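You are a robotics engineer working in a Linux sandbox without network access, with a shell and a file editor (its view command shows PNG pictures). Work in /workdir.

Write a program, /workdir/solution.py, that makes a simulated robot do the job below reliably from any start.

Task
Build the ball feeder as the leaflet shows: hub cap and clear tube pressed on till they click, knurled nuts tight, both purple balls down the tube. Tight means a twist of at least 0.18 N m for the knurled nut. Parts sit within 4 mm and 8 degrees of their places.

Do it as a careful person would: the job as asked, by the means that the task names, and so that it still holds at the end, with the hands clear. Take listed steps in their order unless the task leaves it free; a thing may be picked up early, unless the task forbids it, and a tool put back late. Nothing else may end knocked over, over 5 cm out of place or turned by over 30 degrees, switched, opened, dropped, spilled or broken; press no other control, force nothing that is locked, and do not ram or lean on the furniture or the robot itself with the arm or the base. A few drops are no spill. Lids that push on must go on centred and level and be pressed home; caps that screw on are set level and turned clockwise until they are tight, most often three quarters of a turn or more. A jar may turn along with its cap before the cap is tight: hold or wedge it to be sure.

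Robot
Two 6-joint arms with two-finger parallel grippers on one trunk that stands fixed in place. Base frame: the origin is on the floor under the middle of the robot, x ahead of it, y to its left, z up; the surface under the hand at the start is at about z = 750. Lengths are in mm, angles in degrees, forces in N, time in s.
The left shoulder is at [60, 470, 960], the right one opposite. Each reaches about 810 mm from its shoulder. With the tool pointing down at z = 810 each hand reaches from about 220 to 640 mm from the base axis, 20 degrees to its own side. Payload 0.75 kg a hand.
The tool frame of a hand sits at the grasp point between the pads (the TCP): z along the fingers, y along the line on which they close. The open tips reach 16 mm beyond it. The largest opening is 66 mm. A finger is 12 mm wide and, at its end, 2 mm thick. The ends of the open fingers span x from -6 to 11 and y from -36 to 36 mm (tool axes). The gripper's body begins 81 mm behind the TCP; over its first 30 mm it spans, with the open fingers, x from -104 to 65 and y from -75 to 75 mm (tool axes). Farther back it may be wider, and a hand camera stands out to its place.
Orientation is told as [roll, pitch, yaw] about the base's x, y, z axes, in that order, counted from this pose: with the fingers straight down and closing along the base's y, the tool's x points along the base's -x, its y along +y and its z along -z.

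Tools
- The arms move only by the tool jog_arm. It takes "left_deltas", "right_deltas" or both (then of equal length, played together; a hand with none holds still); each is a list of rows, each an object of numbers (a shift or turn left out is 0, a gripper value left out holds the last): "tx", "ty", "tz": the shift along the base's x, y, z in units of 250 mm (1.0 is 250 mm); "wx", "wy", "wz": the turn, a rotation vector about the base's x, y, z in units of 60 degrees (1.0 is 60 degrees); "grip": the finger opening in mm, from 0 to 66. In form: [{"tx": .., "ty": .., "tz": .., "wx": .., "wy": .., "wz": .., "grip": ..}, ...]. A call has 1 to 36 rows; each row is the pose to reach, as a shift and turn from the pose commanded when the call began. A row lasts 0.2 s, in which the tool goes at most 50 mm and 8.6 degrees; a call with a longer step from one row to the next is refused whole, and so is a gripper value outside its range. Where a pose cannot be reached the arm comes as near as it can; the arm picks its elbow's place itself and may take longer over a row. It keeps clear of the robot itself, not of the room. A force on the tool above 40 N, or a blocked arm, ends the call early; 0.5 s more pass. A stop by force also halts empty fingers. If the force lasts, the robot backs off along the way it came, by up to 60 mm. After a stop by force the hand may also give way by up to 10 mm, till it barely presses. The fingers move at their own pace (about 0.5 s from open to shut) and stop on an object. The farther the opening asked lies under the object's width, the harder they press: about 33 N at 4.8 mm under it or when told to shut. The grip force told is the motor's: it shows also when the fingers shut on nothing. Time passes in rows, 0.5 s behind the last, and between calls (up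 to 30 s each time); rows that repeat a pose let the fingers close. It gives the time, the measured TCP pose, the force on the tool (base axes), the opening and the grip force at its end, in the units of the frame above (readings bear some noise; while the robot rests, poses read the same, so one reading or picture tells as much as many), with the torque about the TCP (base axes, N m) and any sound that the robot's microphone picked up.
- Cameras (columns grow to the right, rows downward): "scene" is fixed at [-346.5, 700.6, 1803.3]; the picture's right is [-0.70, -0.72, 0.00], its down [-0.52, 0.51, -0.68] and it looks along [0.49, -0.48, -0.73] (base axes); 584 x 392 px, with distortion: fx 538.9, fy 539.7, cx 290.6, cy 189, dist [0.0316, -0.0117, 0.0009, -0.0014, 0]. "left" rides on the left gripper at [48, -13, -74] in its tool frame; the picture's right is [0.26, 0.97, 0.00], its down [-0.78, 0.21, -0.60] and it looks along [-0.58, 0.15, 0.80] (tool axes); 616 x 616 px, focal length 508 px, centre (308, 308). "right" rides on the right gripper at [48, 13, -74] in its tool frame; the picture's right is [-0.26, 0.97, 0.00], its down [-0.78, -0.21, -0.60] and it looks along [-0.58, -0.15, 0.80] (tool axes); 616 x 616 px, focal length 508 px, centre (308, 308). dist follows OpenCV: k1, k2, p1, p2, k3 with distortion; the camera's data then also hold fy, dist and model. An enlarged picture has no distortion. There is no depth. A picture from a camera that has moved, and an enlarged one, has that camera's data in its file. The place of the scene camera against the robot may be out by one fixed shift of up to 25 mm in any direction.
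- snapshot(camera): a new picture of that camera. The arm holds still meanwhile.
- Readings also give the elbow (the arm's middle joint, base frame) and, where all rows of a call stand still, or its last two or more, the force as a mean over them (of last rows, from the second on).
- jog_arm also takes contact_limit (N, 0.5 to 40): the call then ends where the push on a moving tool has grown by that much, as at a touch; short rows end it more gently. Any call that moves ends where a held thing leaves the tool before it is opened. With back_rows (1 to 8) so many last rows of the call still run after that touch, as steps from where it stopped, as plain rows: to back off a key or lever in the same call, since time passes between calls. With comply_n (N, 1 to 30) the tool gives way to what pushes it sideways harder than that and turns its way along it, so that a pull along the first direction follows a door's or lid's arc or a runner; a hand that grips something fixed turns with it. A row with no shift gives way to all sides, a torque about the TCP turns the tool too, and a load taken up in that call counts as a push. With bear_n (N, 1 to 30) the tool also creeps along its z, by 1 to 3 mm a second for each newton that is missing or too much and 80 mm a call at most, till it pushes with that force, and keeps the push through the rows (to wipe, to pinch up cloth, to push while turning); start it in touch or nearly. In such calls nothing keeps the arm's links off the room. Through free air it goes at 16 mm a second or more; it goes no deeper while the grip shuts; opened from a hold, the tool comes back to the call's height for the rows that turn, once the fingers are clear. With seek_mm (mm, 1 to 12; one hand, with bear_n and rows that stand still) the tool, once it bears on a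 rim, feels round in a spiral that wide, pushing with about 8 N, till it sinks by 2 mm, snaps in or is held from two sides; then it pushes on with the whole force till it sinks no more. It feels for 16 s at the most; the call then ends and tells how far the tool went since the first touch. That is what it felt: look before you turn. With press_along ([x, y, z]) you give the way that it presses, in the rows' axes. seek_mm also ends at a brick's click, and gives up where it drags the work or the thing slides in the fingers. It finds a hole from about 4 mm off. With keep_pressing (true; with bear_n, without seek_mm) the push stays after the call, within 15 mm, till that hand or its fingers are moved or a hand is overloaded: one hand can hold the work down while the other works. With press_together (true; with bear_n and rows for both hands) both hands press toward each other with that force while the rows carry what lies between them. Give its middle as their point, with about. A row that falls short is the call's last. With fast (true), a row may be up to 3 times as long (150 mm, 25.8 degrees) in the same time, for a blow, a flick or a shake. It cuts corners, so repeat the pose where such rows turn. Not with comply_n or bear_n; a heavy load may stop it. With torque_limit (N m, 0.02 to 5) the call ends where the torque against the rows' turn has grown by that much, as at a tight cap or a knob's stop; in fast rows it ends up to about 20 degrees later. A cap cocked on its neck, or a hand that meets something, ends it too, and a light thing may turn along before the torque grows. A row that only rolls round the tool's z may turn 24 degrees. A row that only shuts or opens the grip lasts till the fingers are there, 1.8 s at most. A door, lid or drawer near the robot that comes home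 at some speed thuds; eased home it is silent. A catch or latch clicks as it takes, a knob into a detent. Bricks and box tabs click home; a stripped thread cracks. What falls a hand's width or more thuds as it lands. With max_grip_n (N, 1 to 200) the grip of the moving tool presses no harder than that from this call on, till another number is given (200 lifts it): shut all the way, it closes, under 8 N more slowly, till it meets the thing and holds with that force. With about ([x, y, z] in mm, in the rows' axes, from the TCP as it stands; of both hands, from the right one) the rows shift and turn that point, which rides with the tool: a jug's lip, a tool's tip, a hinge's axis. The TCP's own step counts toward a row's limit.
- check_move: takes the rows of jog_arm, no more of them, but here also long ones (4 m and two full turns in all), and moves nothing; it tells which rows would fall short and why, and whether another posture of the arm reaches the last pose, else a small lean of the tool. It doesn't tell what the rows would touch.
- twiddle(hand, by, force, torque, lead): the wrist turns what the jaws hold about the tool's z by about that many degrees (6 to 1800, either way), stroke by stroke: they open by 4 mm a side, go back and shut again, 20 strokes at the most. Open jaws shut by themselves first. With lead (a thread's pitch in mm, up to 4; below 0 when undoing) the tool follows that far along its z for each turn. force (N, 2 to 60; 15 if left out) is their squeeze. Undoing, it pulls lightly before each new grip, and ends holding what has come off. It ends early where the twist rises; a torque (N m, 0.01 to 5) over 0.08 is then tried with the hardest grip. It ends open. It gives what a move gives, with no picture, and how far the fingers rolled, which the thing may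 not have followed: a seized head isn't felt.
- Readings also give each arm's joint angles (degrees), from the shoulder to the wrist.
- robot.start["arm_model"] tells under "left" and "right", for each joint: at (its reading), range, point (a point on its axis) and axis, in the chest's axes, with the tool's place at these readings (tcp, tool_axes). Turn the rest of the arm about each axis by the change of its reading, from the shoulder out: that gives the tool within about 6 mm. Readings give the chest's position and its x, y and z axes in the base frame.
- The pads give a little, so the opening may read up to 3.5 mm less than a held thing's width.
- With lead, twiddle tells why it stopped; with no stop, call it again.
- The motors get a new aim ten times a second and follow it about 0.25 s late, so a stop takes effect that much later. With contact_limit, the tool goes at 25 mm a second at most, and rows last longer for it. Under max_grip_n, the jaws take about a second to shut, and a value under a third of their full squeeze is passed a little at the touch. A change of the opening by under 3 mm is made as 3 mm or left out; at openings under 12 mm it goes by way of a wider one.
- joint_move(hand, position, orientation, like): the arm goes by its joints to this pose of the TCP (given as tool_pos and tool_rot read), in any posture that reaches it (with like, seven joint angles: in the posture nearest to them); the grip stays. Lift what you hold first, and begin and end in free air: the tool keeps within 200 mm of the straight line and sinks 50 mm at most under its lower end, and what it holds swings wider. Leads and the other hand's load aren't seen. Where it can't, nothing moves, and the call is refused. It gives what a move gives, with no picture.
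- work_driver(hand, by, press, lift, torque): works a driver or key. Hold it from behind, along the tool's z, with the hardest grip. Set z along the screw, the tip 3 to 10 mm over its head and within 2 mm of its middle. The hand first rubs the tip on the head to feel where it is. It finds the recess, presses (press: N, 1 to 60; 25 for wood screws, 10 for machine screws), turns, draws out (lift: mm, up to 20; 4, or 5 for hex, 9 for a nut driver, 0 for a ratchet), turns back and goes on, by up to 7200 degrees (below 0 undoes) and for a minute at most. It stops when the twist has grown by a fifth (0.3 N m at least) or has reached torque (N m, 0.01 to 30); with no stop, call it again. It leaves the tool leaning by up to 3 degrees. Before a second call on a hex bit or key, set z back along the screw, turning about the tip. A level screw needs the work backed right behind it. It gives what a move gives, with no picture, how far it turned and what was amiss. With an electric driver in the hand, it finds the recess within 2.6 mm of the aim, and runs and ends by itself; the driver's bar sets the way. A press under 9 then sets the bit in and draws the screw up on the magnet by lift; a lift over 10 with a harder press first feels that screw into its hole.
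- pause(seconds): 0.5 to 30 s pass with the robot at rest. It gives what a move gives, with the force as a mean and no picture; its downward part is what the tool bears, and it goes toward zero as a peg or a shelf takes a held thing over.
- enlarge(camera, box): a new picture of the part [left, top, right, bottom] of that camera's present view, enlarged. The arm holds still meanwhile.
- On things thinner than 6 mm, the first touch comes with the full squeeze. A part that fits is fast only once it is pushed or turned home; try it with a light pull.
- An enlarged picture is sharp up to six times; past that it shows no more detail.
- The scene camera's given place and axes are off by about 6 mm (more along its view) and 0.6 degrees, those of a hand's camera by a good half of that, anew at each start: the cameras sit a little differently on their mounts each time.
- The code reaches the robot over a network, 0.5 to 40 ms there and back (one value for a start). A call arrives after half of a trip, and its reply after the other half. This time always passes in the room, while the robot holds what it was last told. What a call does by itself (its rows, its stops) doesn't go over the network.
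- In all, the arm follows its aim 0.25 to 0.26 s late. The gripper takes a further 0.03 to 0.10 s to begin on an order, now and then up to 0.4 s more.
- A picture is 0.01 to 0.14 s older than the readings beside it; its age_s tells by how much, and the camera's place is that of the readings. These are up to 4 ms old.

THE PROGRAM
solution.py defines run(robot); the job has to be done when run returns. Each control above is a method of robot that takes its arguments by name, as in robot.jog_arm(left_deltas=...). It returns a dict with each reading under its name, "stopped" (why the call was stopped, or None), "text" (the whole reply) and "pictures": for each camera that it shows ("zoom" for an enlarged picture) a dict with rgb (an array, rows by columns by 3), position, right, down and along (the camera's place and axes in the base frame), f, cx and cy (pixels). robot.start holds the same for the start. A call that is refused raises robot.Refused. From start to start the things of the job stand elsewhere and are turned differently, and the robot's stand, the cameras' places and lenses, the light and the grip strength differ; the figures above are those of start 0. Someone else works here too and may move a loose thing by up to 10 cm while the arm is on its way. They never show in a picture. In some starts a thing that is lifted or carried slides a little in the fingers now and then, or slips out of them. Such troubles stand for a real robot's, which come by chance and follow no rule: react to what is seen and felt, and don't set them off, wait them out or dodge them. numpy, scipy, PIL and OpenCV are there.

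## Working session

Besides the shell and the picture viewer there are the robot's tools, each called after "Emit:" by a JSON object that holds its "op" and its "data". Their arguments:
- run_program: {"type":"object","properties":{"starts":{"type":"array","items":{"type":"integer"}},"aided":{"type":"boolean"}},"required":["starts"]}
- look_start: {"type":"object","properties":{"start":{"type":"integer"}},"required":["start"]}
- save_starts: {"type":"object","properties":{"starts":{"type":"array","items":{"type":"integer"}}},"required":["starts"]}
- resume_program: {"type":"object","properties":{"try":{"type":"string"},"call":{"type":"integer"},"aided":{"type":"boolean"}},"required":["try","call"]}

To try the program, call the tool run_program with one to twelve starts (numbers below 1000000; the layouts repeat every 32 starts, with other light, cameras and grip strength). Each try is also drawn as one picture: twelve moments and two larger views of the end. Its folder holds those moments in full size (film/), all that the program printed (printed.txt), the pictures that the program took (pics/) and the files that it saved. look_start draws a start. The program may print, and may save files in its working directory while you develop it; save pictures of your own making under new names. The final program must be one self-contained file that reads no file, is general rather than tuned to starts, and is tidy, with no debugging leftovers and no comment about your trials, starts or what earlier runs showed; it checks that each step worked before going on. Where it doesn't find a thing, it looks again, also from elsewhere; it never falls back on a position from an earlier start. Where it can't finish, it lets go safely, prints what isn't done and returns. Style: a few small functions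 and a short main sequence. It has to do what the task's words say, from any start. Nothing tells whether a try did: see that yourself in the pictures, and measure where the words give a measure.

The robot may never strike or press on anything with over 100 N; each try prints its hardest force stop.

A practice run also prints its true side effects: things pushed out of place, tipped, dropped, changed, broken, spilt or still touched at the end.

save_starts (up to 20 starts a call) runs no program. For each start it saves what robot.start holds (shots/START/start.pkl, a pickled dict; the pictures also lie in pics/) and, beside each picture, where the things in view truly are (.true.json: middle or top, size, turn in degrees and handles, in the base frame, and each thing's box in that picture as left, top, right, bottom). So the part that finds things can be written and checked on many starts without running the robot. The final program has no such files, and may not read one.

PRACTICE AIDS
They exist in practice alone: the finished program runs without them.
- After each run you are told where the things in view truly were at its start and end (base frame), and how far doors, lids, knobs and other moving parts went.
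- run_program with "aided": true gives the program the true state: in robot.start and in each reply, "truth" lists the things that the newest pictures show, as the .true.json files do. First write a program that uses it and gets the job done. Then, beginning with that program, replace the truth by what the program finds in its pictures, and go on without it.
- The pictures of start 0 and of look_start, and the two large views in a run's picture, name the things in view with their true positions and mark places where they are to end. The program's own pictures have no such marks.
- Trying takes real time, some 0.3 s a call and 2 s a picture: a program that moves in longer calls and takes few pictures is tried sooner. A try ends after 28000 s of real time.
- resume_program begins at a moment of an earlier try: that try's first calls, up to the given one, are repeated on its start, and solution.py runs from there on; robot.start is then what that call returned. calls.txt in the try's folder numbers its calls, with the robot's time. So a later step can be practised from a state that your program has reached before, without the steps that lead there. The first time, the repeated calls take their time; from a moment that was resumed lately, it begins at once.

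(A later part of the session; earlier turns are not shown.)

```bash
cd /workdir; cat src/d_arm.py src/e_bench.py
```

```text
# ---------------------------------------------------------------- the arms

UPPER_ARM, UPPER_BEND, FOREARM, HAND_LENGTH = 305.85, 11.228, 300, 200
JOINT_LOW = np.array([-150, -60, 33, -110, 14, -168])
JOINT_HIGH = np.array([150, 67, 165, 110, 120, 168])
JOINT_SLACK = np.array([.12, .55, .35, .1, .2, .1])
SLACK_GROWTH = np.array([0, .007, .002, 0, 0, 0])  # for each degree that the upper arm leans out
JOINT_STIFFNESS = np.array([150, 330, 300, 60, 100, 25])  # N m per radian
ROW_KEYS = ("tx", "ty", "tz", "wx", "wy", "wz")
ROW_UNITS = np.array([250, 250, 250, 60, 60, 60])
OPEN = 66
DECK_FRONT, DECK_TOP = 123, -127
# How far joint zeros, the camera's mount and the shoulder's place may be off.
CALIBRATION_DOUBT = np.r_[[3] * 6, [.15] * 3, [.2] * 3, 999, 999, 10, .3, .3, .3]


def forward(angles):
    """Tool poses in the shoulder's frame."""
    q = np.radians(angles)
    upper, fore = q[..., 1] + np.radians(UPPER_BEND), q[..., 1] + q[..., 2]
    out = UPPER_ARM * np.sin(upper) + FOREARM * np.sin(fore)
    wrist = [out * np.cos(q[..., 0]), out * np.sin(q[..., 0]),
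             UPPER_ARM * np.cos(upper) + FOREARM * np.cos(fore)]
    T = np.zeros(q.shape[:-1] + (4, 4)) + np.eye(4)
    T[..., :3, :3] = (Rotation.from_euler("ZY", np.stack([q[..., 0], fore], -1))
                      * Rotation.from_euler("ZYZ", q[..., 3:])).as_matrix()
    T[..., :3, 3] = np.stack(wrist, -1) + HAND_LENGTH * T[..., :3, 2]
    return T


def backward(T):
    """Joint angles for tool poses in the shoulder's frame; out of reach, the arm is stretched."""
    x, y, z = np.moveaxis(T[..., :3, 3] - HAND_LENGTH * T[..., :3, 2], -1, 0)
    span = (x * x + y * y + z * z - UPPER_ARM ** 2 - FOREARM ** 2) / (2 * UPPER_ARM * FOREARM)
    elbow, swing = np.arccos(np.clip(span, -1, .985)), np.arctan2(y, x)
    upper = np.arctan2(np.hypot(x, y), z) - np.arctan2(FOREARM * np.sin(elbow),
                                                       UPPER_ARM + FOREARM * np.cos(elbow))
    c, s, cf, sf = np.cos(swing), np.sin(swing), np.cos(upper + elbow), np.sin(upper + elbow)
    axes = np.array([[c * cf, s * cf, -sf], [-s, c, 0 * c], [c * sf, s * sf, cf]])
    Q = np.moveaxis(axes, (0, 1), (-2, -1)) @ T[..., :3, :3]
    angles = [swing, upper, elbow, np.arctan2(Q[..., 1, 2], Q[..., 0, 2]),
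              np.arccos(np.clip(Q[..., 2, 2], -1, 1)), np.arctan2(Q[..., 2, 1], -Q[..., 2, 0])]
    return np.degrees(np.stack(angles, -1)) + (0, -UPPER_BEND, UPPER_BEND, 0, 0, 0)


def deck_room(T):
    """How far the hand is from the robot's own deck, for tool poses in the shoulder's frame."""
    points = T[..., ::2, :3] @ HAND_POINTS.T + T[..., ::2, 3:]
    return np.maximum(points[..., 0, :] - DECK_FRONT, points[..., 1, :] - DECK_TOP).min(-1)


def between(corners, step=.5):
    """A dense path of joint angles through the corners."""
    legs = [np.linspace(a, b, int(np.abs(b - a).max() / step) + 2) for a, b in zip(corners, corners[1:])]
    return np.vstack(legs)


class Arm:
    """One arm: its readings, its calibration against the bench, and its moves."""

    def __init__(self, robot, side):
        self.robot, self.side, self.sign = robot, side, 1 if side == "left" else -1
        self.shoulder = np.array([60, 470 * self.sign, 960])
        self.slack, self.held, self.fixes, self.mat_tone = np.zeros(6), None, [], None
        self.read(robot.start)
        self.aimed = self.angles
        given = View(robot.start["pictures"][side]).given
        self.mount = inv(pose(self.shoulder) @ forward(self.angles)) @ given
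        self.expected = np.r_[np.zeros(12), self.shoulder - (470, -40, 757), 0, 0, 0]
        self.calibration = self.expected.copy()

    def read(self, reply):
        T = pose(np.array(reply[self.side + "_tool_pos"]) - self.shoulder)
        T[:3, :3] = Rotation.from_euler("xyz", reply[self.side + "_tool_rot"], degrees=True).as_matrix()
        self.angles, self.reply = backward(T @ FINGERS_DOWN), reply
        self.gap = reply[self.side + "_finger_gap"]
        self.force = np.array(reply[self.side + "_contact_force"])
        self.torque = np.array(reply[self.side + "_ft_torque"])
        return reply

    def tool(self, angles=None, calibration=None):
        """Where the tool truly is at these joint readings."""
        x = self.calibration if calibration is None else calibration
        return pose(x[12:15], x[15:]) @ forward((self.angles if angles is None else angles) + x[:6])

    def camera(self, angles, calibration=None):
        x = self.calibration if calibration is None else calibration
        return self.tool(angles, x) @ pose(x[6:9], x[9:12]) @ self.mount

    def joints(self, T):
        x = self.calibration
        return backward(inv(pose(x[12:15], x[15:])) @ T) - x[:6]

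    def room(self, angles):
        """The room to the deck, both as the robot reckons it and as it truly is."""
        return np.minimum(deck_room(forward(angles)), deck_room(forward(angles + self.calibration[:6])))

    def strain(self, angles):
        """A cost that grows toward the joints' limits and the deck, and is infinite beyond them."""
        room = np.minimum(angles - JOINT_LOW, JOINT_HIGH - angles) / (20, 6, 14, 70, 20, 30)
        room = np.concatenate([room, (self.room(angles)[..., None] - 4) / 20], -1)
        return np.where((room > 0).all(-1), (np.maximum(0, 1 - room) ** 2).sum(-1), np.inf)

    def add_fix(self, angles, T, information):
        """Takes in a measured pose of the camera."""
        spread = inv(information + np.eye(6) * 1e-3) + np.diag(np.repeat([.15, .03], 3) ** 2)
        self.fixes.append((angles, T, np.linalg.cholesky(inv(spread)).T))
        self.recalibrate(angles)

    def recalibrate(self, angles):
        """Fits the calibration to all fixes, most closely to those near these joint angles."""
        readings, poses, weights = map(np.array, zip(*self.fixes))
        near = np.exp(-(norm(readings - angles, axis=1) / 25) ** 2)
        weights = weights * (.3 + .7 * near)[:, None, None]

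        def misfit(x):
            errors = weights @ offset(self.camera(readings, x), poses)[..., None]
            return np.r_[errors.ravel(), (x - self.expected) / CALIBRATION_DOUBT]

        self.calibration = least_squares(misfit, self.calibration, loss="soft_l1", f_scale=1.5).x

    def learn_mount(self, views):
        """Finds the open fingers in the views, which tells where the tool is for the camera."""
        tips = Shape([finger(side, np.add(FINGER_TIP, (0, self.gap / 2, 0))) for side in (-1, 1)])
        keep = tips.edges[:, 2] > -15
        tips.edges, tips.is_hole = tips.edges[keep], tips.is_hole[keep]
        for view in views:
            view.T, view.fingers = self.mount, []
        shifts = patch(9, .75, np.arange(-18, 18.1, 1.5)) @ self.mount[:3, :3].T
        scores = sum(view.contrast(tips, np.eye(4), "grey", shifts, band=1)[0] for view in views)
        T, met = fit(views, tips, pose(shifts[scores.argmax()]), [2, 2, 2, .3, .3, .3],
                     (1.2, .8, .6, .4, .4))
        if met > .7:
            self.expected[6:12] = offset(inv(T), np.eye(4))
            self.calibration[6:12] = self.expected[6:12]
            self.recalibrate(self.angles)
        return met > .7

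    def picture(self, box=None):
        """A new view, posed as the calibration has it."""
        if box is None:
            picture = self.robot.snapshot(camera=self.side)["pictures"][self.side]
        else:
            picture = self.robot.enlarge(camera=self.side, box=box)["pictures"]["zoom"]
        view = View(picture, self.mat_tone)
        self.mat_tone = view.mat_tone
        view.angles = self.angles = backward(pose(-self.shoulder) @ view.given @ inv(self.mount))
        self.place(view)
        return view

    def place(self, view):
        view.T = self.camera(view.angles)
        tool = inv(view.T) @ self.tool(view.angles)
        view.fingers = [(FINGERS[k], tool @ pose((0, k * self.gap / 2, 0))) for k in (-1, 1)]

    def send(self, steps, grip=None, **options):
        """One call of the arm: steps are shifts and turns from the pose commanded last."""
        rows = [dict(zip(ROW_KEYS, (step / ROW_UNITS).tolist())) for step in steps]
        if grip is not None:
            rows[0]["grip"] = float(np.clip(grip, 0, OPEN))
        reply = self.read(self.robot.jog_arm(**{self.side + "_deltas": rows}, **options))
        if reply["stopped"] or "out of reach" in reply["text"]:
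            self.aimed, self.slack = self.angles, np.zeros(6)
            raise Trouble("the %s arm was stopped: %s" % (self.side, reply["stopped"] or "out of reach"))

    def origin(self, trust):
        """Where a move starts: with full trust at the readings, with none where the last was aimed."""
        return self.aimed + trust * (self.angles - self.aimed)

    def follow(self, path, pace=40., trust=1., **options):
        """Runs along a dense path of joint angles, leading each joint by its friction's slack."""
        path = np.vstack([self.origin(trust), path])
        aims, haste = [path[0] + self.slack], 3 if options.get("fast") else 1
        for before, after in zip(path, path[1:]):
            band = JOINT_SLACK + SLACK_GROWTH * max(after[1], 0)
            self.slack = np.clip(self.slack + 4 * (after - before), -band, band)
            aims.append(after + self.slack)
        aims, self.aimed = np.array(aims), path[-1]
        steps = offset(forward(aims[1:]), forward(aims[:-1]))
        spent = np.r_[0, np.cumsum(np.maximum(norm(steps[:, :3], axis=1) / pace,
                                              norm(steps[:, 3:], axis=1) / 8) / haste + 1e-9)]
        speeds = np.ones(int(spent[-1] + 1.9))
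        speeds[[0, -1]] = .55
        marks = np.r_[0, np.cumsum(speeds), speeds.sum()] * spent[-1] / speeds.sum()
        poses = forward(np.array([np.interp(marks, spent, joint) for joint in aims.T]).T)
        for first in range(0, len(poses) - 1, 36):
            self.send(offset(poses[first + 1:first + 37], poses[first]), **options)

    def straight(self, *goals, pace=10., trust=1., **options):
        """Moves the tool along straight lines through the poses."""
        path, start = [], self.tool(self.origin(trust))
        for goal in goals:
            step = offset(goal, start)
            n = int(norm(step) / 2) + 2
            path += [moved(start, step * k / n) for k in range(1, n + 1)]
            start = goal
        self.follow(self.joints(np.array(path)), pace, trust, **options)

    def lower(self, depth, pace=5.):
        """Commands the tool straight down from where it was aimed, whatever holds it up."""
        self.straight(above(self.tool(self.aimed), -depth), pace=pace, trust=0)

    def nudge(self, step):
        """A small step of the command, with no lead."""
        self.aim_at(self.aimed + self.joints(moved(self.tool(), step)) - self.joints(self.tool()))

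    def aim_at(self, angles, rows=1):
        poses = forward(np.linspace(self.aimed, angles, rows + 1))
        self.aimed = angles
        self.send(offset(poses[1:], poses[0]))

    def lead(self, angles, point, force):
        """How far the soft joints must be led on for the point to push with about this force."""
        local = carry(inv(self.tool(angles)), point)
        shifts = np.array([carry(T, local) - point for T in self.tool(angles + .01 * np.eye(6))])
        return np.degrees(shifts @ force / np.radians(.01) / 1000 / JOINT_STIFFNESS)

    def push(self, point, force):
        self.aim_at(self.aimed + self.lead(self.angles, point, force), 3)

    def relax(self):
        """Takes the command back to where the tool is, so that it presses on nothing."""
        self.aimed, self.slack = self.aimed + self.slack, np.zeros(6)
        self.aim_at(self.angles, 3)

    def grip(self, opening, rows=1, **options):
        self.send(np.zeros((rows, 6)), opening, **options)


# ---------------------------------------------------------------- the bench

SIGHT_LINE = unit(np.array([-.38, 0, .95]))
# For the left arm (mirrored for the right): the point looked at, its distance, yaw and tilt.
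BASE_VIEWS = [((-20, 0, 20), 290, -70, -10), ((-30, 20, 20), 290, 5, 10)]
MAT_VIEWS = [((-150, 40, 0), 330, -50, -18), ((-20, 190, 0), 330, -10, 0),
             ((-165, 170, 0), 330, -40, -22), ((-150, 320, 0), 330, 30, -15),
             ((-30, 360, 0), 330, -20, -10)]


class Part:
    """One part of the kit, and its seat on the part that takes it (its host; None is the base).

    The entry is how far above its seat the part first meets something.
    """

    def __init__(self, name, host, seat, entry):
        self.name, self.kind, self.host, self.seat, self.entry = name, KINDS[name], host, seat, entry
        self.T, self.hold, self.mounted = None, None, False


def kit():
    """The parts in the leaflet's order."""
    servo = Part("servo", None, pose((0, 10, 18), (0, 0, -90)), 25.5)
    bridge = Part("bridge", None, pose((32, 0, 56), (0, 0, 90)), 43)
    tube = Part("tube", bridge, pose((0, 0, 28)), 7)
    return [servo, Part("chute", None, pose((-22, -37.1, 18), (0, 0, -90)), 3),
            Part("shelf", None, pose((32, 0, 51), (0, 0, 90)), 48),
            Part("wheel", servo, pose((10, 0, 39)), 37), Part("cap", servo, pose((10, 0, 69)), 7),
            bridge, *[Part("nut", None, pose((*post, 90)), 9) for post in POSTS],
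            tube, *[Part("ball", tube, pose((0, 0, 51.5)), 0) for _ in range(2)]]


def shift_base(views, T, step, others, riders):
    """Shifts and turns the base by a few such steps, to where its outline suits the wood's colour."""
    shifts, options = patch(3 * step, step * .75), []
    for angle in np.arange(-3, 4) * step * .6:
        U = T @ spin(angle)
        hiding = others + [(shape, U @ V) for shape, V in riders]
        sums = [view.contrast(SLAB, U, "wood", shifts, hiding, step) for view in views]
        worth = sum(total for total, _ in sums) / (sum(count for _, count in sums) + 50)
        worth -= .01 * (norm(shifts, axis=1) + abs(angle)) / step
        options.append((worth.max(), pose(shifts[worth.argmax()]) @ U))
    return max(options, key=lambda option: option[0])[1]


class Bench:
    """What is known of the work place, and looking and moving about in it."""

    def __init__(self, robot):
        self.robot, self.arms = robot, [Arm(robot, "left"), Arm(robot, "right")]
        self.base, self.parts = np.eye(4), kit()

    def things(self, but=()):
        """The shape and pose of all that stands on the bench."""
        return [(BASE, self.base), (FITTINGS, np.eye(4))] + [
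            (p.kind.shape, p.T) for p in self.parts if p.T is not None and p not in but]

    def seat(self, part):
        return (part.host.T if part.host else self.base) @ part.seat

    def clearance(self, points, but=(), reach=30.):
        """How near the points come to the bench or to anything on it."""
        on_mat = ((points[:, :2] > MAT[0] - 2) & (points[:, :2] < MAT[1] + 2)).all(1)
        reach = min(reach, (points[:, 2] - np.where(on_mat, 0, TABLE_LEVEL)).min())
        low, high = points.min(0), points.max(0)
        for shape, T in self.things(but):
            middle = carry(T, shape.middle)
            if norm(middle - np.clip(middle, low, high)) < shape.radius + reach:
                reach = shape.distance(carry(inv(T), points), reach)
        return reach

    def load(self, arm):
        """Points on the hand and on what it holds, in the tool frame."""
        points = [PALM_SKIN, hand_skin(arm.gap)[::4]]
        if arm.held:
            points.append(carry(arm.held.hold, arm.held.kind.skin))
        return np.vstack(points)

    def travel(self, arm, goal, grip=None):
        """Goes to the joint angles in an arc that is high enough, with the other arm out of the way."""
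        for other in self.arms:
            if other is not arm:
                self.park(other)
        self.arc(arm, goal, grip)

    def arc(self, arm, goal, grip=None):
        load, ends, options = self.load(arm), np.array([arm.angles, goal]), []
        heights = arm.tool(ends)[:, 2, 3]
        levers = np.radians(norm(forward(ends)[:, :2, 3], axis=1))
        for level in (0, 70, 100, 130, 170, 210, 250, 300):
            tops = ends - np.outer(np.maximum(level - heights, 0) / levers, np.eye(6)[1])
            path = between(tops, 2.5)
            gaps = [self.clearance(carry(T, load)) for T in arm.tool(path)] + [7 * arm.room(path).min()]
            options.append((min(gaps), -level, tops))
            if min(gaps) > 25:
                break
        tops = max(options, key=lambda option: option[:2])[2]
        arm.follow(between([ends[0], *tops, ends[1]]), grip=grip)

    def park(self, arm):
        goal = np.array([-8 * arm.sign, 5, 85, 0, 90, 0])
        if np.abs(arm.angles - goal).max() > 5:
            self.arc(arm, goal)

    def aim(self, arm, point, distance, yaw, tilt, lowest=0):
        """Joint angles from which the camera sees the point well, turned about as wished."""
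        wishes = [(abs(a) / 30 + abs(b - tilt) / 10, hand_pose(yaw + a, b))
                  for a in range(-180, 180, 15) for b in np.r_[tilt, -40:51:10]]
        costs, poses = map(np.array, zip(*wishes))
        poses[:, :3, 3] = point - poses[:, :3, :3] @ (arm.mount[:3, 3] * (1, 0, 1) + distance * SIGHT_LINE)
        angles, load = arm.joints(poses), self.load(arm)
        costs = costs + arm.strain(angles) + np.where(poses[:, 2, 3] < lowest, np.inf, 0)
        for i in np.argsort(costs)[:np.isfinite(costs).sum()]:
            if self.clearance(carry(poses[i], load)) > 22:
                return angles[i]
        return None

    def look(self, arm, box=None):
        """Takes a picture and lets its grid lines refine the arm's calibration."""
        view = arm.picture(box)
        fix = fix_camera(view, view.grid_lines(), view.T, (2, .5))
        say("   look", fix and offset(fix[0], view.T))
        if fix:
            arm.add_fix(view.angles, *fix)
            arm.place(view)
        return view

    def anchor(self, arm, view, reach):
        """Fixes a camera that is far off: the grid gives all but whole steps, the base gives those."""
        lines = view.grid_lines()
        fix = len(lines[0]) > 400 and fix_camera(view, lines, rough_camera(view, lines), (10, 2))
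        if not fix:
            return False
        steps, scores = np.arange(-reach, reach + 1, GRID), []
        shifts = [pose((x, y, 0)) for x in steps for y in steps]
        for shift in shifts:
            view.T = shift @ fix[0]
            total, count = view.contrast(SLAB, np.eye(4), "wood", np.zeros((1, 3)), band=4)
            scores.append(total[0] / (count + 150))
        best = np.argsort(scores)[::-1]
        if scores[best[0]] < .35 or scores[best[0]] < 1.15 * scores[best[1]]:
            return False
        arm.add_fix(view.angles, shifts[best[0]] @ fix[0], fix[1])
        return True

    def calibrate(self, arm):
        """Finds the base from high up, then views it from several sides."""
        views = []
        for x, y, yaw in ((300, 130, -20), (340, 40, -30), (270, 200, -15), (380, 120, -40), (300, 0, 0)):
            T = pose((x, y * arm.sign, 1060) - arm.shoulder) @ hand_pose(yaw * arm.sign)
            self.travel(arm, backward(T), OPEN)
            views.append(arm.picture())
            if self.anchor(arm, views[-1], 220):
                break
        else:
            raise Trouble("the feeder's base was not found")
        for point, distance, yaw, tilt in BASE_VIEWS:
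            point = np.multiply(point, (1, arm.sign, 1))
            self.travel(arm, self.aim(arm, point, distance, yaw * arm.sign, tilt, 150))
            views.append(arm.picture())
            self.anchor(arm, views[-1], 40)
        views += self.sweep(arm)
        if not arm.learn_mount(views[:4]) and not arm.learn_mount(views[4:]):
            raise Trouble("the %s camera does not show its fingers" % arm.side)
        for view in views:
            arm.place(view)
        return views

    def sweep(self, arm, turn=0):
        """Views of this arm's half of the mat."""
        views = []
        for point, distance, yaw, tilt in MAT_VIEWS:
            point = np.multiply(point, (1, arm.sign, 1))
            goal = self.aim(arm, point, distance, (yaw + turn) * arm.sign, tilt, 150)
            if goal is not None:
                self.travel(arm, goal, OPEN)
                views.append(self.look(arm))
        return views

    def nearest_arm(self, point):
        return min(self.arms, key=lambda arm: norm(arm.calibration[12:14] - point[:2]))

    def view_round(self, arm, point, distance, turns, tilt=0):
        """Views of the point from several sides."""
        x, y = point[:2] - arm.calibration[12:14]
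        views = []
        for turn in turns:
            goal = self.aim(arm, point, distance, np.degrees(np.arctan2(y, x)) + turn, tilt, 70)
            if goal is not None:
                self.travel(arm, goal, OPEN)
                views.append(self.look(arm))
        return views

    def follow_base(self, views, hiding=()):
        """Finds the base, which may have slid, and takes along what is mounted on it."""
        mounted = [part for part in self.parts if part.mounted and part.T is not None]
        riders = [(part.kind.shape, inv(self.base) @ part.T) for part in mounted if part.name != "tube"]
        others, results = self.things(mounted)[1:] + list(hiding), []
        for steps in ((), (3, 1.5), (8, 4, 2), (12, 12, 8, 4, 2)):
            T = self.base
            for step in steps:
                T = shift_base(views, T, step, others, riders)
            results.append(fit(views, BASE, T, (3, 3, .01, .01, .01, 2), (4, 3, 2, 1.5, 1, .7, .5), others,
                               riders=riders))
            say("   base", offset(results[-1][0], np.eye(4))[[0, 1, 5]], "coarse", offset(T, results[-1][0])[[0, 1, 5]], "met %.2f" % results[-1][1])
            if results[-1][1] > .65:
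                break
        T, met = max(results, key=lambda result: result[1])
        if met > .5:
            self.move_base(T)
        return met > .5

    def move_base(self, T):
        for part in self.parts:
            if part.mounted and part.T is not None:
                part.T = T @ inv(self.base) @ part.T
        self.base = T
```

```bash
cd /workdir; cat src/f_plan.py src/g_handle.py
```

```text
# ---------------------------------------------------------------- choosing grips

APPROACH = 70
HAND_CORNERS = np.vstack([PALM_SKIN[ConvexHull(PALM_SKIN).vertices], FINGER_TIP])
PUT_DOWN_COST = 4


def reach_costs(arm, tools, lift):
    """How awkward the tool poses are for the arm, with the way to them from behind and from above."""
    stages = (tools, tools @ pose((0, 0, -APPROACH)), above(tools, lift))
    tilt, roll = 180 - lean(tools), np.abs(tools[..., 2, 1])
    return np.max([arm.strain(arm.joints(T)) for T in stages], 0) + (tilt / 45) ** 2 + (roll / .15) ** 2


def finger_room(bench, part, T, tool, gap):
    """How much room the hand has round the part at the pose T."""
    palm = carry(tool, PALM_SKIN)
    return min(bench.clearance(carry(tool, hand_skin(gap)), [part], 8),
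               bench.clearance(palm, [part], 24) / 3, part.kind.shape.distance(carry(inv(T), palm), 16) / 2)


def crowding(room):
    return 6 * (1 - min(room, 8) / 8) ** 2 if room > .8 else np.inf


class Station:
    """A place of a part, and for each arm, like pose and grip what it costs to hold the part there."""

    def __init__(self, bench, part, T, lift=40, rest=False):
        self.bench, self.part, self.T, self.rest, self.checked = bench, part, T, rest, set()
        self.poses = T @ part.kind.symmetry
        self.tools = self.poses[:, None] @ part.kind.grips
        lowest = (self.tools[..., 2, :3] @ HAND_CORNERS.T).min(-1) + self.tools[..., 2, 3]
        usable = (np.abs(self.tools[..., 2, 1]) < .21) & (self.tools[..., 2, 2] < -.15)
        usable &= lowest > floor_under(T[:3, 3]) + .8
        self.costs = np.full((2,) + usable.shape, np.inf)
        if usable.any():
            for costs, arm in zip(self.costs, bench.arms):
                costs[usable] = reach_costs(arm, self.tools[usable], lift)

    def check(self, side, grip):
        """Adds the cost of crowding to the best like pose. True if it was added before."""
        like = self.costs[side, :, grip].argmin()
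        if (like, grip) in self.checked:
            return True
        gap = self.part.kind.widths[grip] + 7
        room = finger_room(self.bench, self.part, self.T, self.tools[like, grip], gap)
        self.costs[:, like, grip] += crowding(room)
        self.checked.add((like, grip))
        return False


def rest_stations(bench, part):
    """Free places on the mat where the part can be put down to be gripped anew."""
    kind, others, stations = part.kind, bench.things([part]), []
    obstacles = np.vstack([carry(T, shape.skin(15)) for shape, T in others[:1] + others[2:]]
                          + [FITTINGS.skin(25)])[:, :2]
    middle = (bench.arms[0].calibration[13] + bench.arms[1].calibration[13]) / 2
    spots = np.array([(x, y) for x in range(-150, 41, 10) for y in range(-300, 301, 10)], float)
    room = norm(spots[:, None] - obstacles, axis=2).min(1)
    worth = np.minimum(room, kind.shape.radius + 40) - .1 * np.abs(spots[:, 1] - middle)
    for _ in range(10):
        spot = spots[worth.argmax()]
        worth[norm(spots - spot, axis=1) < 45] = -np.inf
        for posture in kind.stands:
            for yaw in range(0, 360 // len(kind.symmetry) if posture[2, 2] > .99 else 360, 20):
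                T = resting(kind.shape, spin(yaw) @ posture, spot)
                points = carry(T, kind.skin)
                if floor_under(points + (-8, 0, 0)).min() == 0 and bench.clearance(
                        points + (0, 0, 12), [part], 12) > 11 and norm(
                        points[::5, None, :2] - obstacles, axis=2).min() > 12:
                    stations.append(Station(bench, part, T, rest=True))
    return stations


def cheapest_route(stations):
    """The cost and the carries (from, to, arm, grip) that bring a part from the first to the last."""
    grip_costs = stations[0].part.kind.grip_costs
    costs = np.array([station.costs.min(1) for station in stations])
    while True:
        to_go, rounds = np.r_[np.full(len(stations) - 1, np.inf), 0], []
        for _ in range(4 if len(stations) > 2 else 1):
            arrive = costs + to_go[:, None, None]
            arrive[0] = np.inf
            total = (costs + arrive.min(0) + grip_costs).reshape(len(stations), -1)
            rounds.append((total.argmin(1), arrive.argmin(0)))
            to_go = np.r_[total.min(1)[:-1] + PUT_DOWN_COST, 0]
        if not np.isfinite(to_go[0]):
            return np.inf, []
        route, here = [], 0
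        for choices, targets in rounds[::-1]:
            side, grip = divmod(choices[here], len(grip_costs))
            route.append((here, targets[side, grip], side, grip))
            here = targets[side, grip]
            if here == len(stations) - 1:
                break
        fresh = [k for a, b, side, grip in route for k in (a, b) if not stations[k].check(side, grip)]
        if not fresh:
            return to_go[0] - PUT_DOWN_COST, [(stations[a], stations[b], *way) for a, b, *way in route]
        for k in fresh:
            costs[k] = stations[k].costs.min(1)


def levelled(kind, T):
    """The like pose of a round part whose y axis is level."""
    if kind.name == "ball":
        return pose(carry(T, kind.shape.middle) - kind.shape.middle)
    return T @ spin(np.degrees(np.arctan2(T[2, 1], T[2, 0]))) if kind.round else T


def plan(bench, part):
    """The next carry: the arm, the part's pose, the grip, and a place to rest it or None for its seat."""
    here = Station(bench, part, levelled(part.kind, part.T))
    seat = Station(bench, part, bench.seat(part), part.entry + 30)
    cost, route = cheapest_route([here, seat])
    if cost > PUT_DOWN_COST + 3:
        cost, route = cheapest_route([here, *rest_stations(bench, part), seat])
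    if not route:
        raise Trouble("no way to carry the " + part.name)
    _, target, side, grip = route[0]
    say("plan", part.name, "cost %.1f" % cost, [(bench.arms[s].side, divmod(int(g), 72)[0], "tilts", [round(float(180 - lean(k.tools[k.costs[s, :, g].argmin(), g]))) for k in (a, b)], b.T[:3, 3].round()) for a, b, s, g in route])
    return bench.arms[side], here.poses[here.costs[side, :, grip].argmin()], grip, target.T if target.rest else None


# ---------------------------------------------------------------- finding, picking and placing

FOUND = .4
FINE = (1.5, 1, .7, .5, .4)


def nearest_like(kind, T, wish):
    """The like pose of T that is turned most as the wish is."""
    likes = T @ kind.symmetry
    T = likes[(likes[:, :3, :3] * wish[:3, :3]).sum((1, 2)).argmax()]
    return T @ spin(offset(inv(T) @ wish, np.eye(4))[5]) if kind.round else T


def search(bench, views, parts):
    """Gives those of the parts a pose that the views show."""
    for kind in KINDS.values():
        wanted = [part for part in parts if part.kind is kind]
        finds = Search(views, kind, bench.things(wanted)).finds() if wanted else []
        say("search", kind.name, *["%.2f %s %.0f |" % (s, T[:3, 3].round(1), lean(T)) for s, T in finds]) if wanted else 0
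        for part, (score, T) in zip(wanted, finds):
            if score > FOUND:
                part.T = T


def survey(bench, views=()):
    """Looks all over the bench, from new sides each time, till no loose part is missing."""
    for turn in (0, -50, 45):
        missing = [part for part in bench.parts if part.T is None and not part.mounted]
        if missing:
            views = views or [view for arm in bench.arms for view in bench.sweep(arm, turn)]
            search(bench, views, missing)
            views = ()


def inspect(bench, part, arm):
    """Takes a close look where the part was seen last; it is missing if it is not near there."""
    views = bench.view_round(arm, carry(part.T, part.kind.shape.middle), 200 + part.kind.shape.radius, (-40, 35))
    part.T = None
    search(bench, views, [part])
    return part.T is not None


def track(bench, part, views):
    """Refines the pose of a loose part. Trouble if it is not where it was."""
    kind, others = part.kind, bench.things([part])
    score, T = polish(views, kind, part.T, others, (2, 2, .3, .5, .5, 3))
    if score < FOUND and kind.name == "tube":
        score, T = polish(views, kind, climb(views, kind, part.T, others), others, (2, 2, .3, .5, .5, 3))
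    say("   track %.2f" % score, offset(T, part.T))
    if score < .75 * FOUND:
        raise Trouble("the %s is not where it was" % part.name)
    part.T = T


def opening(bench, part, tool, width):
    """The widest opening of the fingers that leaves them room round the part."""
    gaps = [min(width + margin, OPEN) for margin in (20, 15, 11, 8)]
    return max(gaps, key=lambda gap: min(finger_room(bench, part, part.T, tool, gap), (gap - width) / 2.5))


def line_up(arm, goal, points, tolerance, tries=8):
    """Nudges the tool till the points that ride with it are over their places, and low enough."""
    for _ in range(tries):
        errors = carry(goal, points) - carry(arm.tool(), points)
        say("   line_up %.2f" % norm(errors[:, :2], axis=1).max(), errors.mean(0), offset(goal, arm.tool())[3:])
        if norm(errors[:, :2], axis=1).max() < tolerance and errors[:, 2].mean() > -2:
            break
        step = offset(goal, arm.tool())
        step[2] = min(.7 * step[2], 0)
        arm.nudge(.8 * step)


def pick(bench, arm, part, grip):
    """Grips the part and lifts it."""
    hold, width = inv(part.kind.grips[grip]), part.kind.widths[grip]

    def tool(back=0):
        return part.T @ inv(hold) @ pose((0, 0, -back))

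    bench.travel(arm, arm.joints(tool(APPROACH)), OPEN)
    views = [bench.look(arm)]
    track(bench, part, views)
    arm.straight(tool(30), pace=14)
    views.append(bench.look(arm))
    track(bench, part, views)
    gap = opening(bench, part, tool(), width)
    arm.straight(tool(14), grip=gap)
    arm.straight(above(tool(), 1), pace=6)
    line_up(arm, tool(), [PAD], 1.2, 5)
    before = inv(arm.tool()) @ part.T
    arm.grip(0, 2)
    say("   closed", arm.gap, arm.reply[arm.side + "_grasp_force"], "moved", offset(before @ inv(part.T) @ arm.tool(), np.eye(4)))
    if not width - 4.5 < arm.gap < width + 2:
        arm.grip(gap)
        arm.straight(tool(APPROACH))
        raise Trouble("the grip missed the " + part.name)
    part.hold = part.grasp = squared(moved(before, offset(inv(arm.tool()) @ part.T, before) / 2), hold)
    arm.held, part.T = part, None
    arm.straight(above(arm.tool(), 45))


def squared(hold, wish):
    """The hold once the fingers have centred the part and turned it square to their pads."""
    step = offset(hold @ inv(wish) @ pose(PAD), pose(PAD)) * (1, 0, 1, 0, 1, 0)
    return moved(pose(PAD), step) @ pose(-PAD) @ wish


def check_hold(arm, view):
    """Measures how the part lies in the fingers."""
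    part, placed = arm.held, view.T
    view.T = inv(arm.tool(view.angles)) @ placed
    score, part.hold = polish([view], part.kind, part.grasp, (), (.6, .15, .6, .2, 1.5, .2), (2,) + FINE, PAD)
    view.T = placed
    say("   hold %.2f" % score, offset(part.hold @ inv(part.grasp) @ pose(PAD), pose(PAD)), "gap", arm.gap)


def best_way(bench, arm, goal, lift):
    """The like pose of the goal that suits the hand best as it holds the part."""
    part = arm.held
    likes = goal @ part.kind.symmetry
    tools = likes @ inv(part.hold)
    costs = np.where(tools[:, 2, 2] < 0, reach_costs(arm, tools, lift), np.inf)
    costs[costs > costs.min() + 6] = np.inf
    for i in np.flatnonzero(np.isfinite(costs)):
        costs[i] += crowding(max(1, finger_room(bench, part, likes[i], tools[i], arm.gap + 9)))
    if not np.isfinite(costs.min()):
        raise Trouble("the %s cannot be brought there as it is held" % part.name)
    return part.kind.symmetry[costs.argmin()]


def let_go(bench, arm):
    """Opens the fingers as far as there is room, and backs away."""
    arm.relax()
    part, tool = arm.held, arm.tool()
    part.T, arm.held = tool @ part.hold, None
    arm.grip(opening(bench, part, tool, arm.gap + 1.5), 2)
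    arm.straight(tool @ pose((0, 0, -15)), above(tool @ pose((0, 0, -45)), 25))


def lower_to(arm, goal):
    """Lowers the tool to the goal, unless something holds it up. Gives the height that is left."""
    for _ in range(8):
        height = arm.tool()[2, 3] - goal[2, 3]
        say("   lower", offset(arm.tool(), goal)[:3], "led %.1f" % (arm.tool()[2, 3] - arm.tool(arm.aimed)[2, 3]), arm.force)
        if height < 1 or arm.force[2] > 5.5:
            break
        arm.lower(min(height + 2, 20), pace=6)
    return arm.tool()[2, 3] - goal[2, 3]


def put_down(bench, arm, place):
    """Stands the part on the mat."""
    part = arm.held
    place = place @ best_way(bench, arm, place, 40)
    bench.travel(arm, arm.joints(above(place, 40) @ inv(part.hold)))
    check_hold(arm, bench.look(arm))
    arm.straight(above(place, 12) @ inv(part.hold))
    arm.aimed = arm.angles
    lower_to(arm, place @ inv(part.hold))
    let_go(bench, arm)


def fetch(bench, part):
    """Gets the part into a hand that can bring it to its seat, by way of rests on the mat if need be."""
    for _ in range(4):
        if not inspect(bench, part, bench.nearest_arm(part.T[:3, 3])):
            raise Trouble("the %s was not found" % part.name)
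        arm, part.T, grip, rest = plan(bench, part)
        pick(bench, arm, part, grip)
        if rest is None:
            return arm
        put_down(bench, arm, rest)
    raise Trouble("no grip brings the %s to its seat" % part.name)
```

```bash
cd /workdir; cat src/h_mount.py src/i_nut.py src/j_main.py; echo ------; cat dev/hook.py dev/build.py dev/mkres.py dev/x_nut.py dev/off.py; ls runs dev
```

```text
# ---------------------------------------------------------------- mounting

SPIRAL = [(0, 0)] * 2 + [(.55 * k ** .5 * np.cos(2.4 * k), .55 * k ** .5 * np.sin(2.4 * k)) for k in range(1, 13)]


def feel_in(arm, goal, points):
    """Slides the part about on what stops it till it sinks below the goal."""
    for x, y in SPIRAL:
        for _ in range(2):
            errors = carry(goal, points) - carry(arm.tool(), points) + (x, y, 0)
            say("   feel", np.round((x, y), 1), errors.mean(0), arm.force)
            if errors[:, 2].mean() > 0:
                return True
            arm.nudge(np.r_[errors.mean(0)[:2], 0, 0, 0, offset(goal, arm.tool())[5]])
    return False


def insert(bench, arm, part):
    """Lines the part up over its seat and lowers it as far as it slides."""
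    way = best_way(bench, arm, bench.seat(part), part.entry + 30)

    def tool(height):
        return above(bench.seat(part) @ way, height) @ inv(part.hold)

    bench.travel(arm, arm.joints(tool(part.entry + 30)))
    for attempt in range(3):
        check_hold(arm, bench.look(arm))
        arm.straight(tool(part.entry + 13), pace=7)
        check_hold(arm, bench.look(arm))
        arm.straight(tool(part.entry + 6), pace=5)
        points = carry(part.hold @ inv(way), [(x, 0, 0) for x in (-1, 1)] * (part.kind.shape.high * (not part.kind.round)))
        line_up(arm, tool(part.entry + 4), points, .5)
        arm.aimed = arm.angles
        inside = part.entry - min(part.entry / 2, 2.5)
        if part.name == "ball" or lower_to(arm, tool(inside - 1)) < 1 or feel_in(arm, tool(inside), points):
            say("   left %.1f" % lower_to(arm, tool(0)))
            return
        arm.straight(tool(part.entry + 25), trust=0)
    raise Trouble("the %s does not go in" % part.name)


def press(arm, point):
    """Presses down on the point harder and harder, till something clicks."""
    for force in (8, 14, 20, 26, 31, 33):
        if "snap" in arm.reply["text"]:
            break
        arm.push(point, .8 * (arm.force * (.5, .5, 1) - (0, 0, force)))
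        say("   push", force, arm.tool()[:3, 3], arm.force)


def review(bench, arm, part):
    """Looks at the work from two sides and measures where the part sits."""
    views = bench.view_round(arm, bench.seat(part)[:3, 3] * (.5, .5, .7), 230, (30, -35))
    seat, part.T = bench.seat(part), None
    bench.follow_base(views)
    score, T = polish(views, part.kind, bench.seat(part), bench.things(), (1, 1, 2, 2, 2, 2))
    say("   review %.2f" % score, offset(T, bench.seat(part)))
    part.T, part.mounted = nearest_like(part.kind, T, bench.seat(part)), True
    if part.name == "ball": part.T = None


# ---------------------------------------------------------------- tightening the nuts

KNURL = np.array([0, 0, 10.5])
NUT_GAP = 46


def round_nut(middle, yaws, tilt):
    """Tool poses with the pads at the middle of the nut's knurl."""
    return np.array([pose(middle) @ hand_pose(yaw, tilt) @ pose(-PAD) for yaw in yaws])


def stroke_plan(bench, part):
    """The arm, the tilt and the yaws, in clockwise order, of the best stroke round the nut."""
    yaws, options = np.arange(360, -360, -10), []
    for arm in bench.arms:
        for tilt in range(0, 56, 5):
            tools = round_nut(carry(part.T, KNURL), yaws, tilt)
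            angles = arm.joints(tools)
            strain = np.maximum(arm.strain(angles), arm.strain(arm.joints(above(tools, 12))))
            good = strain < 1
            good[good] = [finger_room(bench, part, part.T, above(T, -7), NUT_GAP) > 1 for T in tools[good]]
            strain[~good | (np.abs(np.diff(angles, axis=0, prepend=angles[:1])).max(1) > 25)] = np.inf
            for count in range(6, 29, 2):
                costs = np.lib.stride_tricks.sliding_window_view(strain, count).max(1)
                first = costs.argmin()
                options.append((costs[first] + tilt / 40 + 8 / count, arm, tilt, yaws[first:first + count]))
    cost, *way = min(options, key=lambda option: option[0])
    say("stroke %.2f" % cost, way[0].side, "tilt", way[1], "yaws", way[2][0], way[2][-1], "sweep", way[2][0] - way[2][-1], way[0].joints(round_nut(carry(part.T, KNURL), way[2][[0, -1]], way[1])).round().ravel())
    if not np.isfinite(cost):
        raise Trouble("no hand can turn the nut")
    return way


def watch_nut(bench, arm, part):
    """Measures where the nut is, and lets the base follow it if that has slid."""
    view = bench.look(arm)
    score, T = polish([view], part.kind, part.T, (), (2, 2, 1, .2, .2, .2), (3, 2) + FINE)
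    say("   nut %.2f" % score, T[:3, 3], "pad off", carry(inv(arm.tool()) @ T, KNURL) - PAD)
    if score < FOUND:
        raise Trouble("the nut is out of sight")
    shift = T[:3, 3] - part.T[:3, 3]
    bench.move_base(pose(shift * (1, 1, 0)) @ bench.base)
    part.T = above(part.T, shift[2])


def turn(arm, middle, sweep, **options):
    """Turns the hand clockwise about the upright line through the point, bearing down a little."""
    turns = np.linspace(0, sweep, int(sweep) + 2)
    path = arm.joints(np.array([pose(middle) @ spin(-a) @ pose(-middle) @ arm.tool() for a in turns]))
    leads = np.array([arm.lead(angles, middle, (0, 0, -6)) for angles in path])
    ramp = np.clip(np.minimum(turns, sweep - turns) / 8, 0, 1)
    arm.follow(path + ramp[:, None] * leads, **options)


def tighten(bench, part):
    """Runs the nut down stroke by stroke, till it resists."""
    arm, tilt, yaws = stroke_plan(bench, part)

    def tools():
        return round_nut(carry(part.T, KNURL), yaws, tilt)

    bench.travel(arm, arm.joints(tools()[0] @ pose((0, 0, -35))), NUT_GAP)
    watch_nut(bench, arm, part)
    arm.straight(above(tools()[0], 8), tools()[0], pace=6)
    for stroke in range(60):
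        watch_nut(bench, arm, part)
        for _ in range(3):
            miss = carry(inv(arm.tool()) @ part.T, KNURL) - PAD
            if abs(miss[1]) < 1.5 and norm(miss) < 3.5:
                break
            arm.straight(above(tools()[0], 10), tools()[0], pace=6)
            say("   again", carry(inv(arm.tool()) @ part.T, KNURL) - PAD)
        middle = carry(inv(arm.tool()) @ part.T, KNURL) * (1, 0, 1)
        arm.grip(0)
        say("   gripped", arm.gap, arm.force, arm.torque, "moved", carry(arm.tool(), middle) - carry(part.T, KNURL))
        if arm.gap < 21:
            raise Trouble("the grip missed the nut")
        try:
            turn(arm, carry(arm.tool(), middle), yaws[0] - yaws[-1], torque_limit=.2)
        except Trouble as trouble:
            say("   STOP", trouble, arm.force, arm.torque)
            return arm, carry(arm.tool(), middle)
        say("   turned", carry(arm.tool(), middle) - carry(part.T, KNURL), arm.force, arm.torque)
        arm.grip(NUT_GAP)
        lifts = 7 * np.clip(np.linspace(0, 4, len(yaws)), 0, 1)[::-1]
        lifts[0] = 0
        back = np.array([above(T, lift) for T, lift in zip(tools()[::-1], lifts)])
        arm.follow(between(arm.joints(back)), fast=True)


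def mount(bench, part):
    say("=====", part.name)
    arm = fetch(bench, part)
    insert(bench, arm, part)
    if part.name in ("cap", "tube"):
        press(arm, bench.seat(part)[:3, 3])
    let_go(bench, arm)
    review(bench, arm, part)
    if part.name == "nut":
        say("=====", "tighten")
        tighten(bench, part)
        review(bench, arm, part)


def run(robot):
    bench = Bench(robot)
    say("bench", bench)
    views = [view for arm in bench.arms for view in bench.calibrate(arm)]
    bench.follow_base(views)
    survey(bench, views)
    for part in bench.parts:
        mount(bench, part)
------


# ================= development hook (not part of the final program)
import pickle as _pk, time as _tm, traceback as _tb, os as _os
np.set_printoptions(precision=2, suppress=True, linewidth=220)
_LOG = open('log.txt', 'w'); _REC = dict(views=[], calls=[], notes=[]); _N = [0, 0.]
_B = [None]; _TRUTH = {}
def say(*a):
    if str(a[0]) == 'bench': _B[0] = a[1]; return
    print('%4d %6.1f' % tuple(_N), *a, file=_LOG, flush=True)
    if str(a[0]) == '=====': _REC.setdefault('states', []).append((_N[0], _state()))
def _state():
    b = _B[0]
    return _pk.dumps(dict(base=b.base, more={k: v for k, v in b.__dict__.items() if k not in ('robot', 'parts', 'arms', 'base')}, parts=[{k: v for k, v in p.__dict__.items() if k not in ('kind', 'host', 'seat', 'entry')} for p in b.parts], arms=[{**{k: v for k, v in a.__dict__.items() if k not in ('robot', 'reply', 'held')}, 'held': b.parts.index(a.held) if a.held else None} for a in b.arms]))
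class _Spy:
    def __init__(s, r): s._r = r; s.start = r.start; s.Refused = r.Refused
    def __getattr__(s, name):
        def call(**kw):
            _N[0] += 1
            t = _tm.time(); r = getattr(s._r, name)(**kw); _REC['notes'].append((_N[0], name, _tm.time() - t, r.get('time_s', _N[1]) - _N[1])); _N[1] = r.get('time_s', _N[1])
            _REC['calls'].append((_N[0], name, kw, {k: v for k, v in r.items() if k != 'pictures'}))
            extra = [l for l in r['text'].split('\n') if 'out of reach' in l or not l.startswith(('left', 'right', 'chest', 'time_s', 'taken', 'truth'))]
            if extra or r['stopped']: say('   ', name, {k: v for k, v in kw.items() if 'deltas' not in k}, '|', ' | '.join(extra))
            return r
        return call
_place = Arm.place
def _place2(arm, view):
    _place(arm, view)
    if not hasattr(view, 'rec'): view.rec = dict(n=_N[0], side=arm.side, f=view.f, centre=view.centre, given=view.given, angles=view.angles, gap=arm.gap); _REC['views'].append(view.rec)
    if _B[0]: view.rec.update(base=_B[0].base, parts=[(p.T, p.hold) for p in _B[0].parts], held=arm.held and _B[0].parts.index(arm.held))
    view.rec.update(T=view.T, fingers=[T for s, T in view.fingers], tone=view.mat_tone, tool=arm.tool(view.angles))
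Arm.place = _place2
_run = run
def run(robot):
    t0 = _tm.process_time()
    try: _run(_Spy(robot))
    except Exception: say(_tb.format_exc()); print(_tb.format_exc()[-500:])
    finally:
        say('cpu', _tm.process_time() - t0); _pk.dump(_REC, open('rec.pkl', 'wb'))
import sys,glob
# usage: build.py final | build.py [extra files...]
src=''.join(open(f).read() for f in sorted(glob.glob('/workdir/src/*.py')))
if sys.argv[1:]!=['final']:
    src+=''.join(open(f).read() for f in sys.argv[1:] if not f.startswith('+'))+open('/workdir/dev/hook.py').read()+''.join(open(f[1:]).read() for f in sys.argv[1:] if f.startswith('+'))
compile(src,'solution.py','exec'); open('/workdir/solution.py','w').write(src); print(len(src.split('\n')),'lines')
# usage: mkres.py run start call  -> writes dev/state.py which gives _restore(robot)
import sys,pickle,base64,zlib
run,s,n=map(int,sys.argv[1:4]); rec=pickle.load(open('/workdir/runs/%03d_start%d/rec.pkl'%(run,s),'rb'))
st=[x for k,x in rec['states'] if k==n][-1]
open('/workdir/dev/state.py','w').write('''
import base64 as _b64, zlib as _zl
def _restore(robot):
    S = _pk.loads(_zl.decompress(_b64.b64decode(%r))); _N[0] = %d
    b = Bench.__new__(Bench); b.robot, b.parts, b.base, b.arms = robot, kit(), S['base'], []
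    for p, v in zip(b.parts, S['parts']):
        if isinstance(v, dict): p.__dict__.update(v)
        else: p.T, p.hold, p.mounted = v
    for d in S['arms']:
        a = Arm.__new__(Arm); a.__dict__.update(d); a.robot = robot; a.reply = dict(text=''); a.held = None if d['held'] is None else b.parts[d['held']]; b.arms.append(a)
    b.__dict__.update(S.get('more', {})); say('bench', b)
    return b
'''%(base64.b64encode(zlib.compress(st)),n))

def _curve(bench, arm, part, middle, limit):
    for k in range(14):
        before = arm.tool()
        path = arm.joints(np.array([pose(middle) @ spin(-a) @ pose(-middle) @ arm.tool(arm.aimed) for a in np.linspace(0, 1.5, 4)]))
        try: arm.follow(path, trust=0)
        except Trouble as t: say('stop', t); break
        arm.grip(None, 3)
        say('   curve', k, 'yaw', offset(arm.tool(), before)[3:], 'lag', arm.aimed - arm.angles, arm.force, arm.torque, 'tz %.2f' % (arm.torque @ arm.tool()[:3, 2]))
        if abs(arm.torque @ arm.tool()[:3, 2]) > limit: break
def _truth(bench, arm):
    arm.picture(); say('   truth', [(t['name'][:6], t['centre'], t['yaw'], t['tilt']) for t in _REC['calls'][-1][3].get('truth', []) if any(k in t['name'] for k in ('nut', 'base', 'tube', 'purple'))])
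def _finish(bench, part, limit):
    arm, middle = tighten(bench, part)
    _truth(bench, arm); say('=====', 'curve')
    _curve(bench, arm, part, middle, limit)
    _truth(bench, arm)
    arm.relax(); arm.grip(NUT_GAP); arm.straight(above(arm.tool(), 40))
    review(bench, arm, part); _truth(bench, arm)
def _run(robot):
    bench = _restore(robot); P = bench.parts
    _finish(bench, P[6], .45)
    for part in P[7:]:
        say('=====', part.name)
        arm = fetch(bench, part)
        say('=====', 'insert')
        insert(bench, arm, part)
        say('=====', 'inserted')
        if part.name == 'tube': press(arm, bench.seat(part)[:3, 3])
        let_go(bench, arm); review(bench, arm, part); _truth(bench, arm)
        if part.name == 'nut': say('=====', 'tighten'); _finish(bench, part, 2)
# offline helpers: load src and recorded views
import glob,pickle,sys,json,time,os,re
sys.path.insert(0,'/workdir/dev')
exec(''.join(open(f).read() for f in sorted(glob.glob('/workdir/src/*.py'))))
from PIL import Image,ImageDraw
np.set_printoptions(precision=2,suppress=True,linewidth=220)
def say(*a): print(*a)
def rundir(run,s): return '/workdir/runs/%03d_start%d'%(run,s)
def load(run,s,pick=None):
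    d=rundir(run,s); rec=pickle.load(open(d+'/rec.pkl','rb'))
    fs=[f for f in sorted(glob.glob(d+'/pics/*.png'),key=lambda f:int(os.path.basename(f).split('_')[0])) if not os.path.basename(f).startswith('000_')]
    out=[]; i=-1
    for k,r in enumerate(rec['views']):
        i+=1
        while norm(np.array(json.load(open(fs[i][:-3]+'json'))['position'])-r['given'][:3,3])>.2: i+=1
        f=fs[i]
        if pick and not pick(k,r): continue
        g=r['given']; v=View(dict(rgb=np.array(Image.open(f).convert('RGB')),f=r['f'],cx=r['centre'][0]+.5,cy=r['centre'][1]+.5,position=g[:3,3],right=g[:3,0],down=g[:3,1],along=g[:3,2]),r['tone'])
        v.T=r['T']; v.fingers=[(FINGERS[k],T) for k,T in zip((-1,1),r['fingers'])]; v.rec=r; v.file=f; v.angles=r['angles']; out.append(v)
    if run==10:
        g,X=pickle.load(open('/workdir/tmp/bund.pkl','rb')); S=(0,1,2,4,6,7,9,10,11,12,14,15)
        for v in out:
            side=v.rec['side']; x=X[S.index(s)*2+(side=='right')]; tool=pose(x[12:15],x[15:])@forward(v.angles+x[:6]); v.T=tool@pose(x[6:9],x[9:12])@rec[side][2]; v.tool=tool
            v.fingers=[(FINGERS[k],inv(v.T)@tool@pose((0,k*v.rec['gap']/2,0))) for k in(-1,1)]
    return rec,out
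def draw(v,items,scale=1,crop=None):
    im=Image.fromarray(v.rgb).resize(tuple(int(x*scale) for x in v.size),Image.BICUBIC); d=ImageDraw.Draw(im)
    for it in items:
        sh,T=it[:2]; col=it[2] if len(it)>2 else (255,0,255)
        uv=v.outline(sh,T)[1]
        for x,y in (uv+.5)*scale: d.point((x,y),fill=col); d.point((x+1,y),fill=col)
    if crop is not None:
        c=(v.project(np.array(crop[0],float))+.5)*scale; h=crop[1]*scale; im=im.crop((c[0]-h,c[1]-h,c[0]+h,c[1]+h))
    return im
def sheet(ims,cols,size,out='/workdir/tmp/a.png',labels=None):
    S=Image.new('RGB',(cols*size,-(-len(ims)//cols)*size))
    for i,a in enumerate(ims):
        a=a.resize((size,size),Image.LANCZOS)
        if labels: ImageDraw.Draw(a).text((3,3),str(labels[i]),fill=(255,255,0))
        S.paste(a,(i%cols*size,i//cols*size))
    S.save(out)
def plots(panels,cols,w=620,h=130,out='/workdir/tmp/a.png'):
    S=Image.new('RGB',(cols*w,-(-len(panels)//cols)*h),'white'); d=ImageDraw.Draw(S)
    for i,(name,series) in enumerate(panels):
        x0,y0=i%cols*w,i//cols*h; lo=min(np.min(s) for s in series); hi=max(np.max(s) for s in series)+1e-9
        d.rectangle((x0,y0,x0+w-1,y0+h-1),outline='grey'); d.text((x0+3,y0+2),'%s %.2f..%.2f'%(name,lo,hi),fill='black')
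        for s,col in zip(series,('blue','red','green','orange')):
            P=[(x0+10+k*(w-20)/max(len(s)-1,1),y0+h-6-(v-lo)/(hi-lo)*(h-20)) for k,v in enumerate(s)]; d.line(P,fill=col)
            if col=='red':
                for x,y in P: d.ellipse((x-1,y-1,x+1,y+1),fill=col)
    S.save(out)
def rd(r,side):
    T=pose(np.array(r[side+'_tool_pos'])-(60,470 if side=='left' else -470,960)); T[:3,:3]=Rotation.from_euler('xyz',r[side+'_tool_rot'],degrees=True).as_matrix(); return T@FINGERS_DOWN
def scene(v):
    r=v.rec; K=kit(); it=[(BASE,r['base'],(255,0,255))] if 'base' in r else []
    for k,(T,h) in enumerate(r.get('parts',[])):
        if r['held'] is not None and r['held']==k and T is None and h is not None: it.append((K[k].kind.shape,r['tool']@h,(255,0,0)))
        elif T is not None: it.append((K[k].kind.shape,T,(0,255,255)))
    return it
def show(run,s,ns,cols=3,size=616,box=None,over=True):
    rec,V=load(run,s,lambda k,r:r['n'] in ns); ims=[draw(v,scene(v) if over else [],1 if box is None else 2) for v in V]
    if box: ims=[im.crop([2*x for x in box]) for im in ims]
    sheet(ims,cols,size,labels=[v.rec['n'] for v in V])
def bench_at(v):
    b=Bench.__new__(Bench); b.parts=kit(); b.base=v.rec['base']
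    for p,(T,h) in zip(b.parts,v.rec['parts']):
        p.T,p.hold=T,h; p.mounted=T is not None and (p.host is None or p.host.T is not None) and norm(T[:3,3]-b.seat(p)[:3,3])<9
    return b
dev:
build.py
bund.py
dims.py
eng.py
fing.py
fing2.py
grid.py
hook.py
id.py
id2.py
j1.py
j2.py
j3.py
k1.py
kfit.py
kin.py
lay.py
lib0.py
mkres.py
mont.py
off.py
state.py
sum5.py
t1.py
t10.py
t11.py
t12.py
t13.py
t2.py
t3.py
t4.py
t5.py
t6.py
t7.py
t8.py
t9.py
tri.py
x1.py
x2.py
x_body.py
x_nut.py

runs:
002_start0
003_start0
004_start0
005_start0
005_start1
005_start2
005_start3
006_start0
007_start0
007_start5
007_start9
008_start0
008_start5
009_start10
009_start3
009_start6
010_start0
010_start1
010_start10
010_start11
010_start12
010_start14
010_start15
010_start2
010_start4
010_start6
010_start7
010_start9
011_start0
012_start0
012_start3
013_start0
013_start3
014_start0
014_start6
015_start0
016_start0
```

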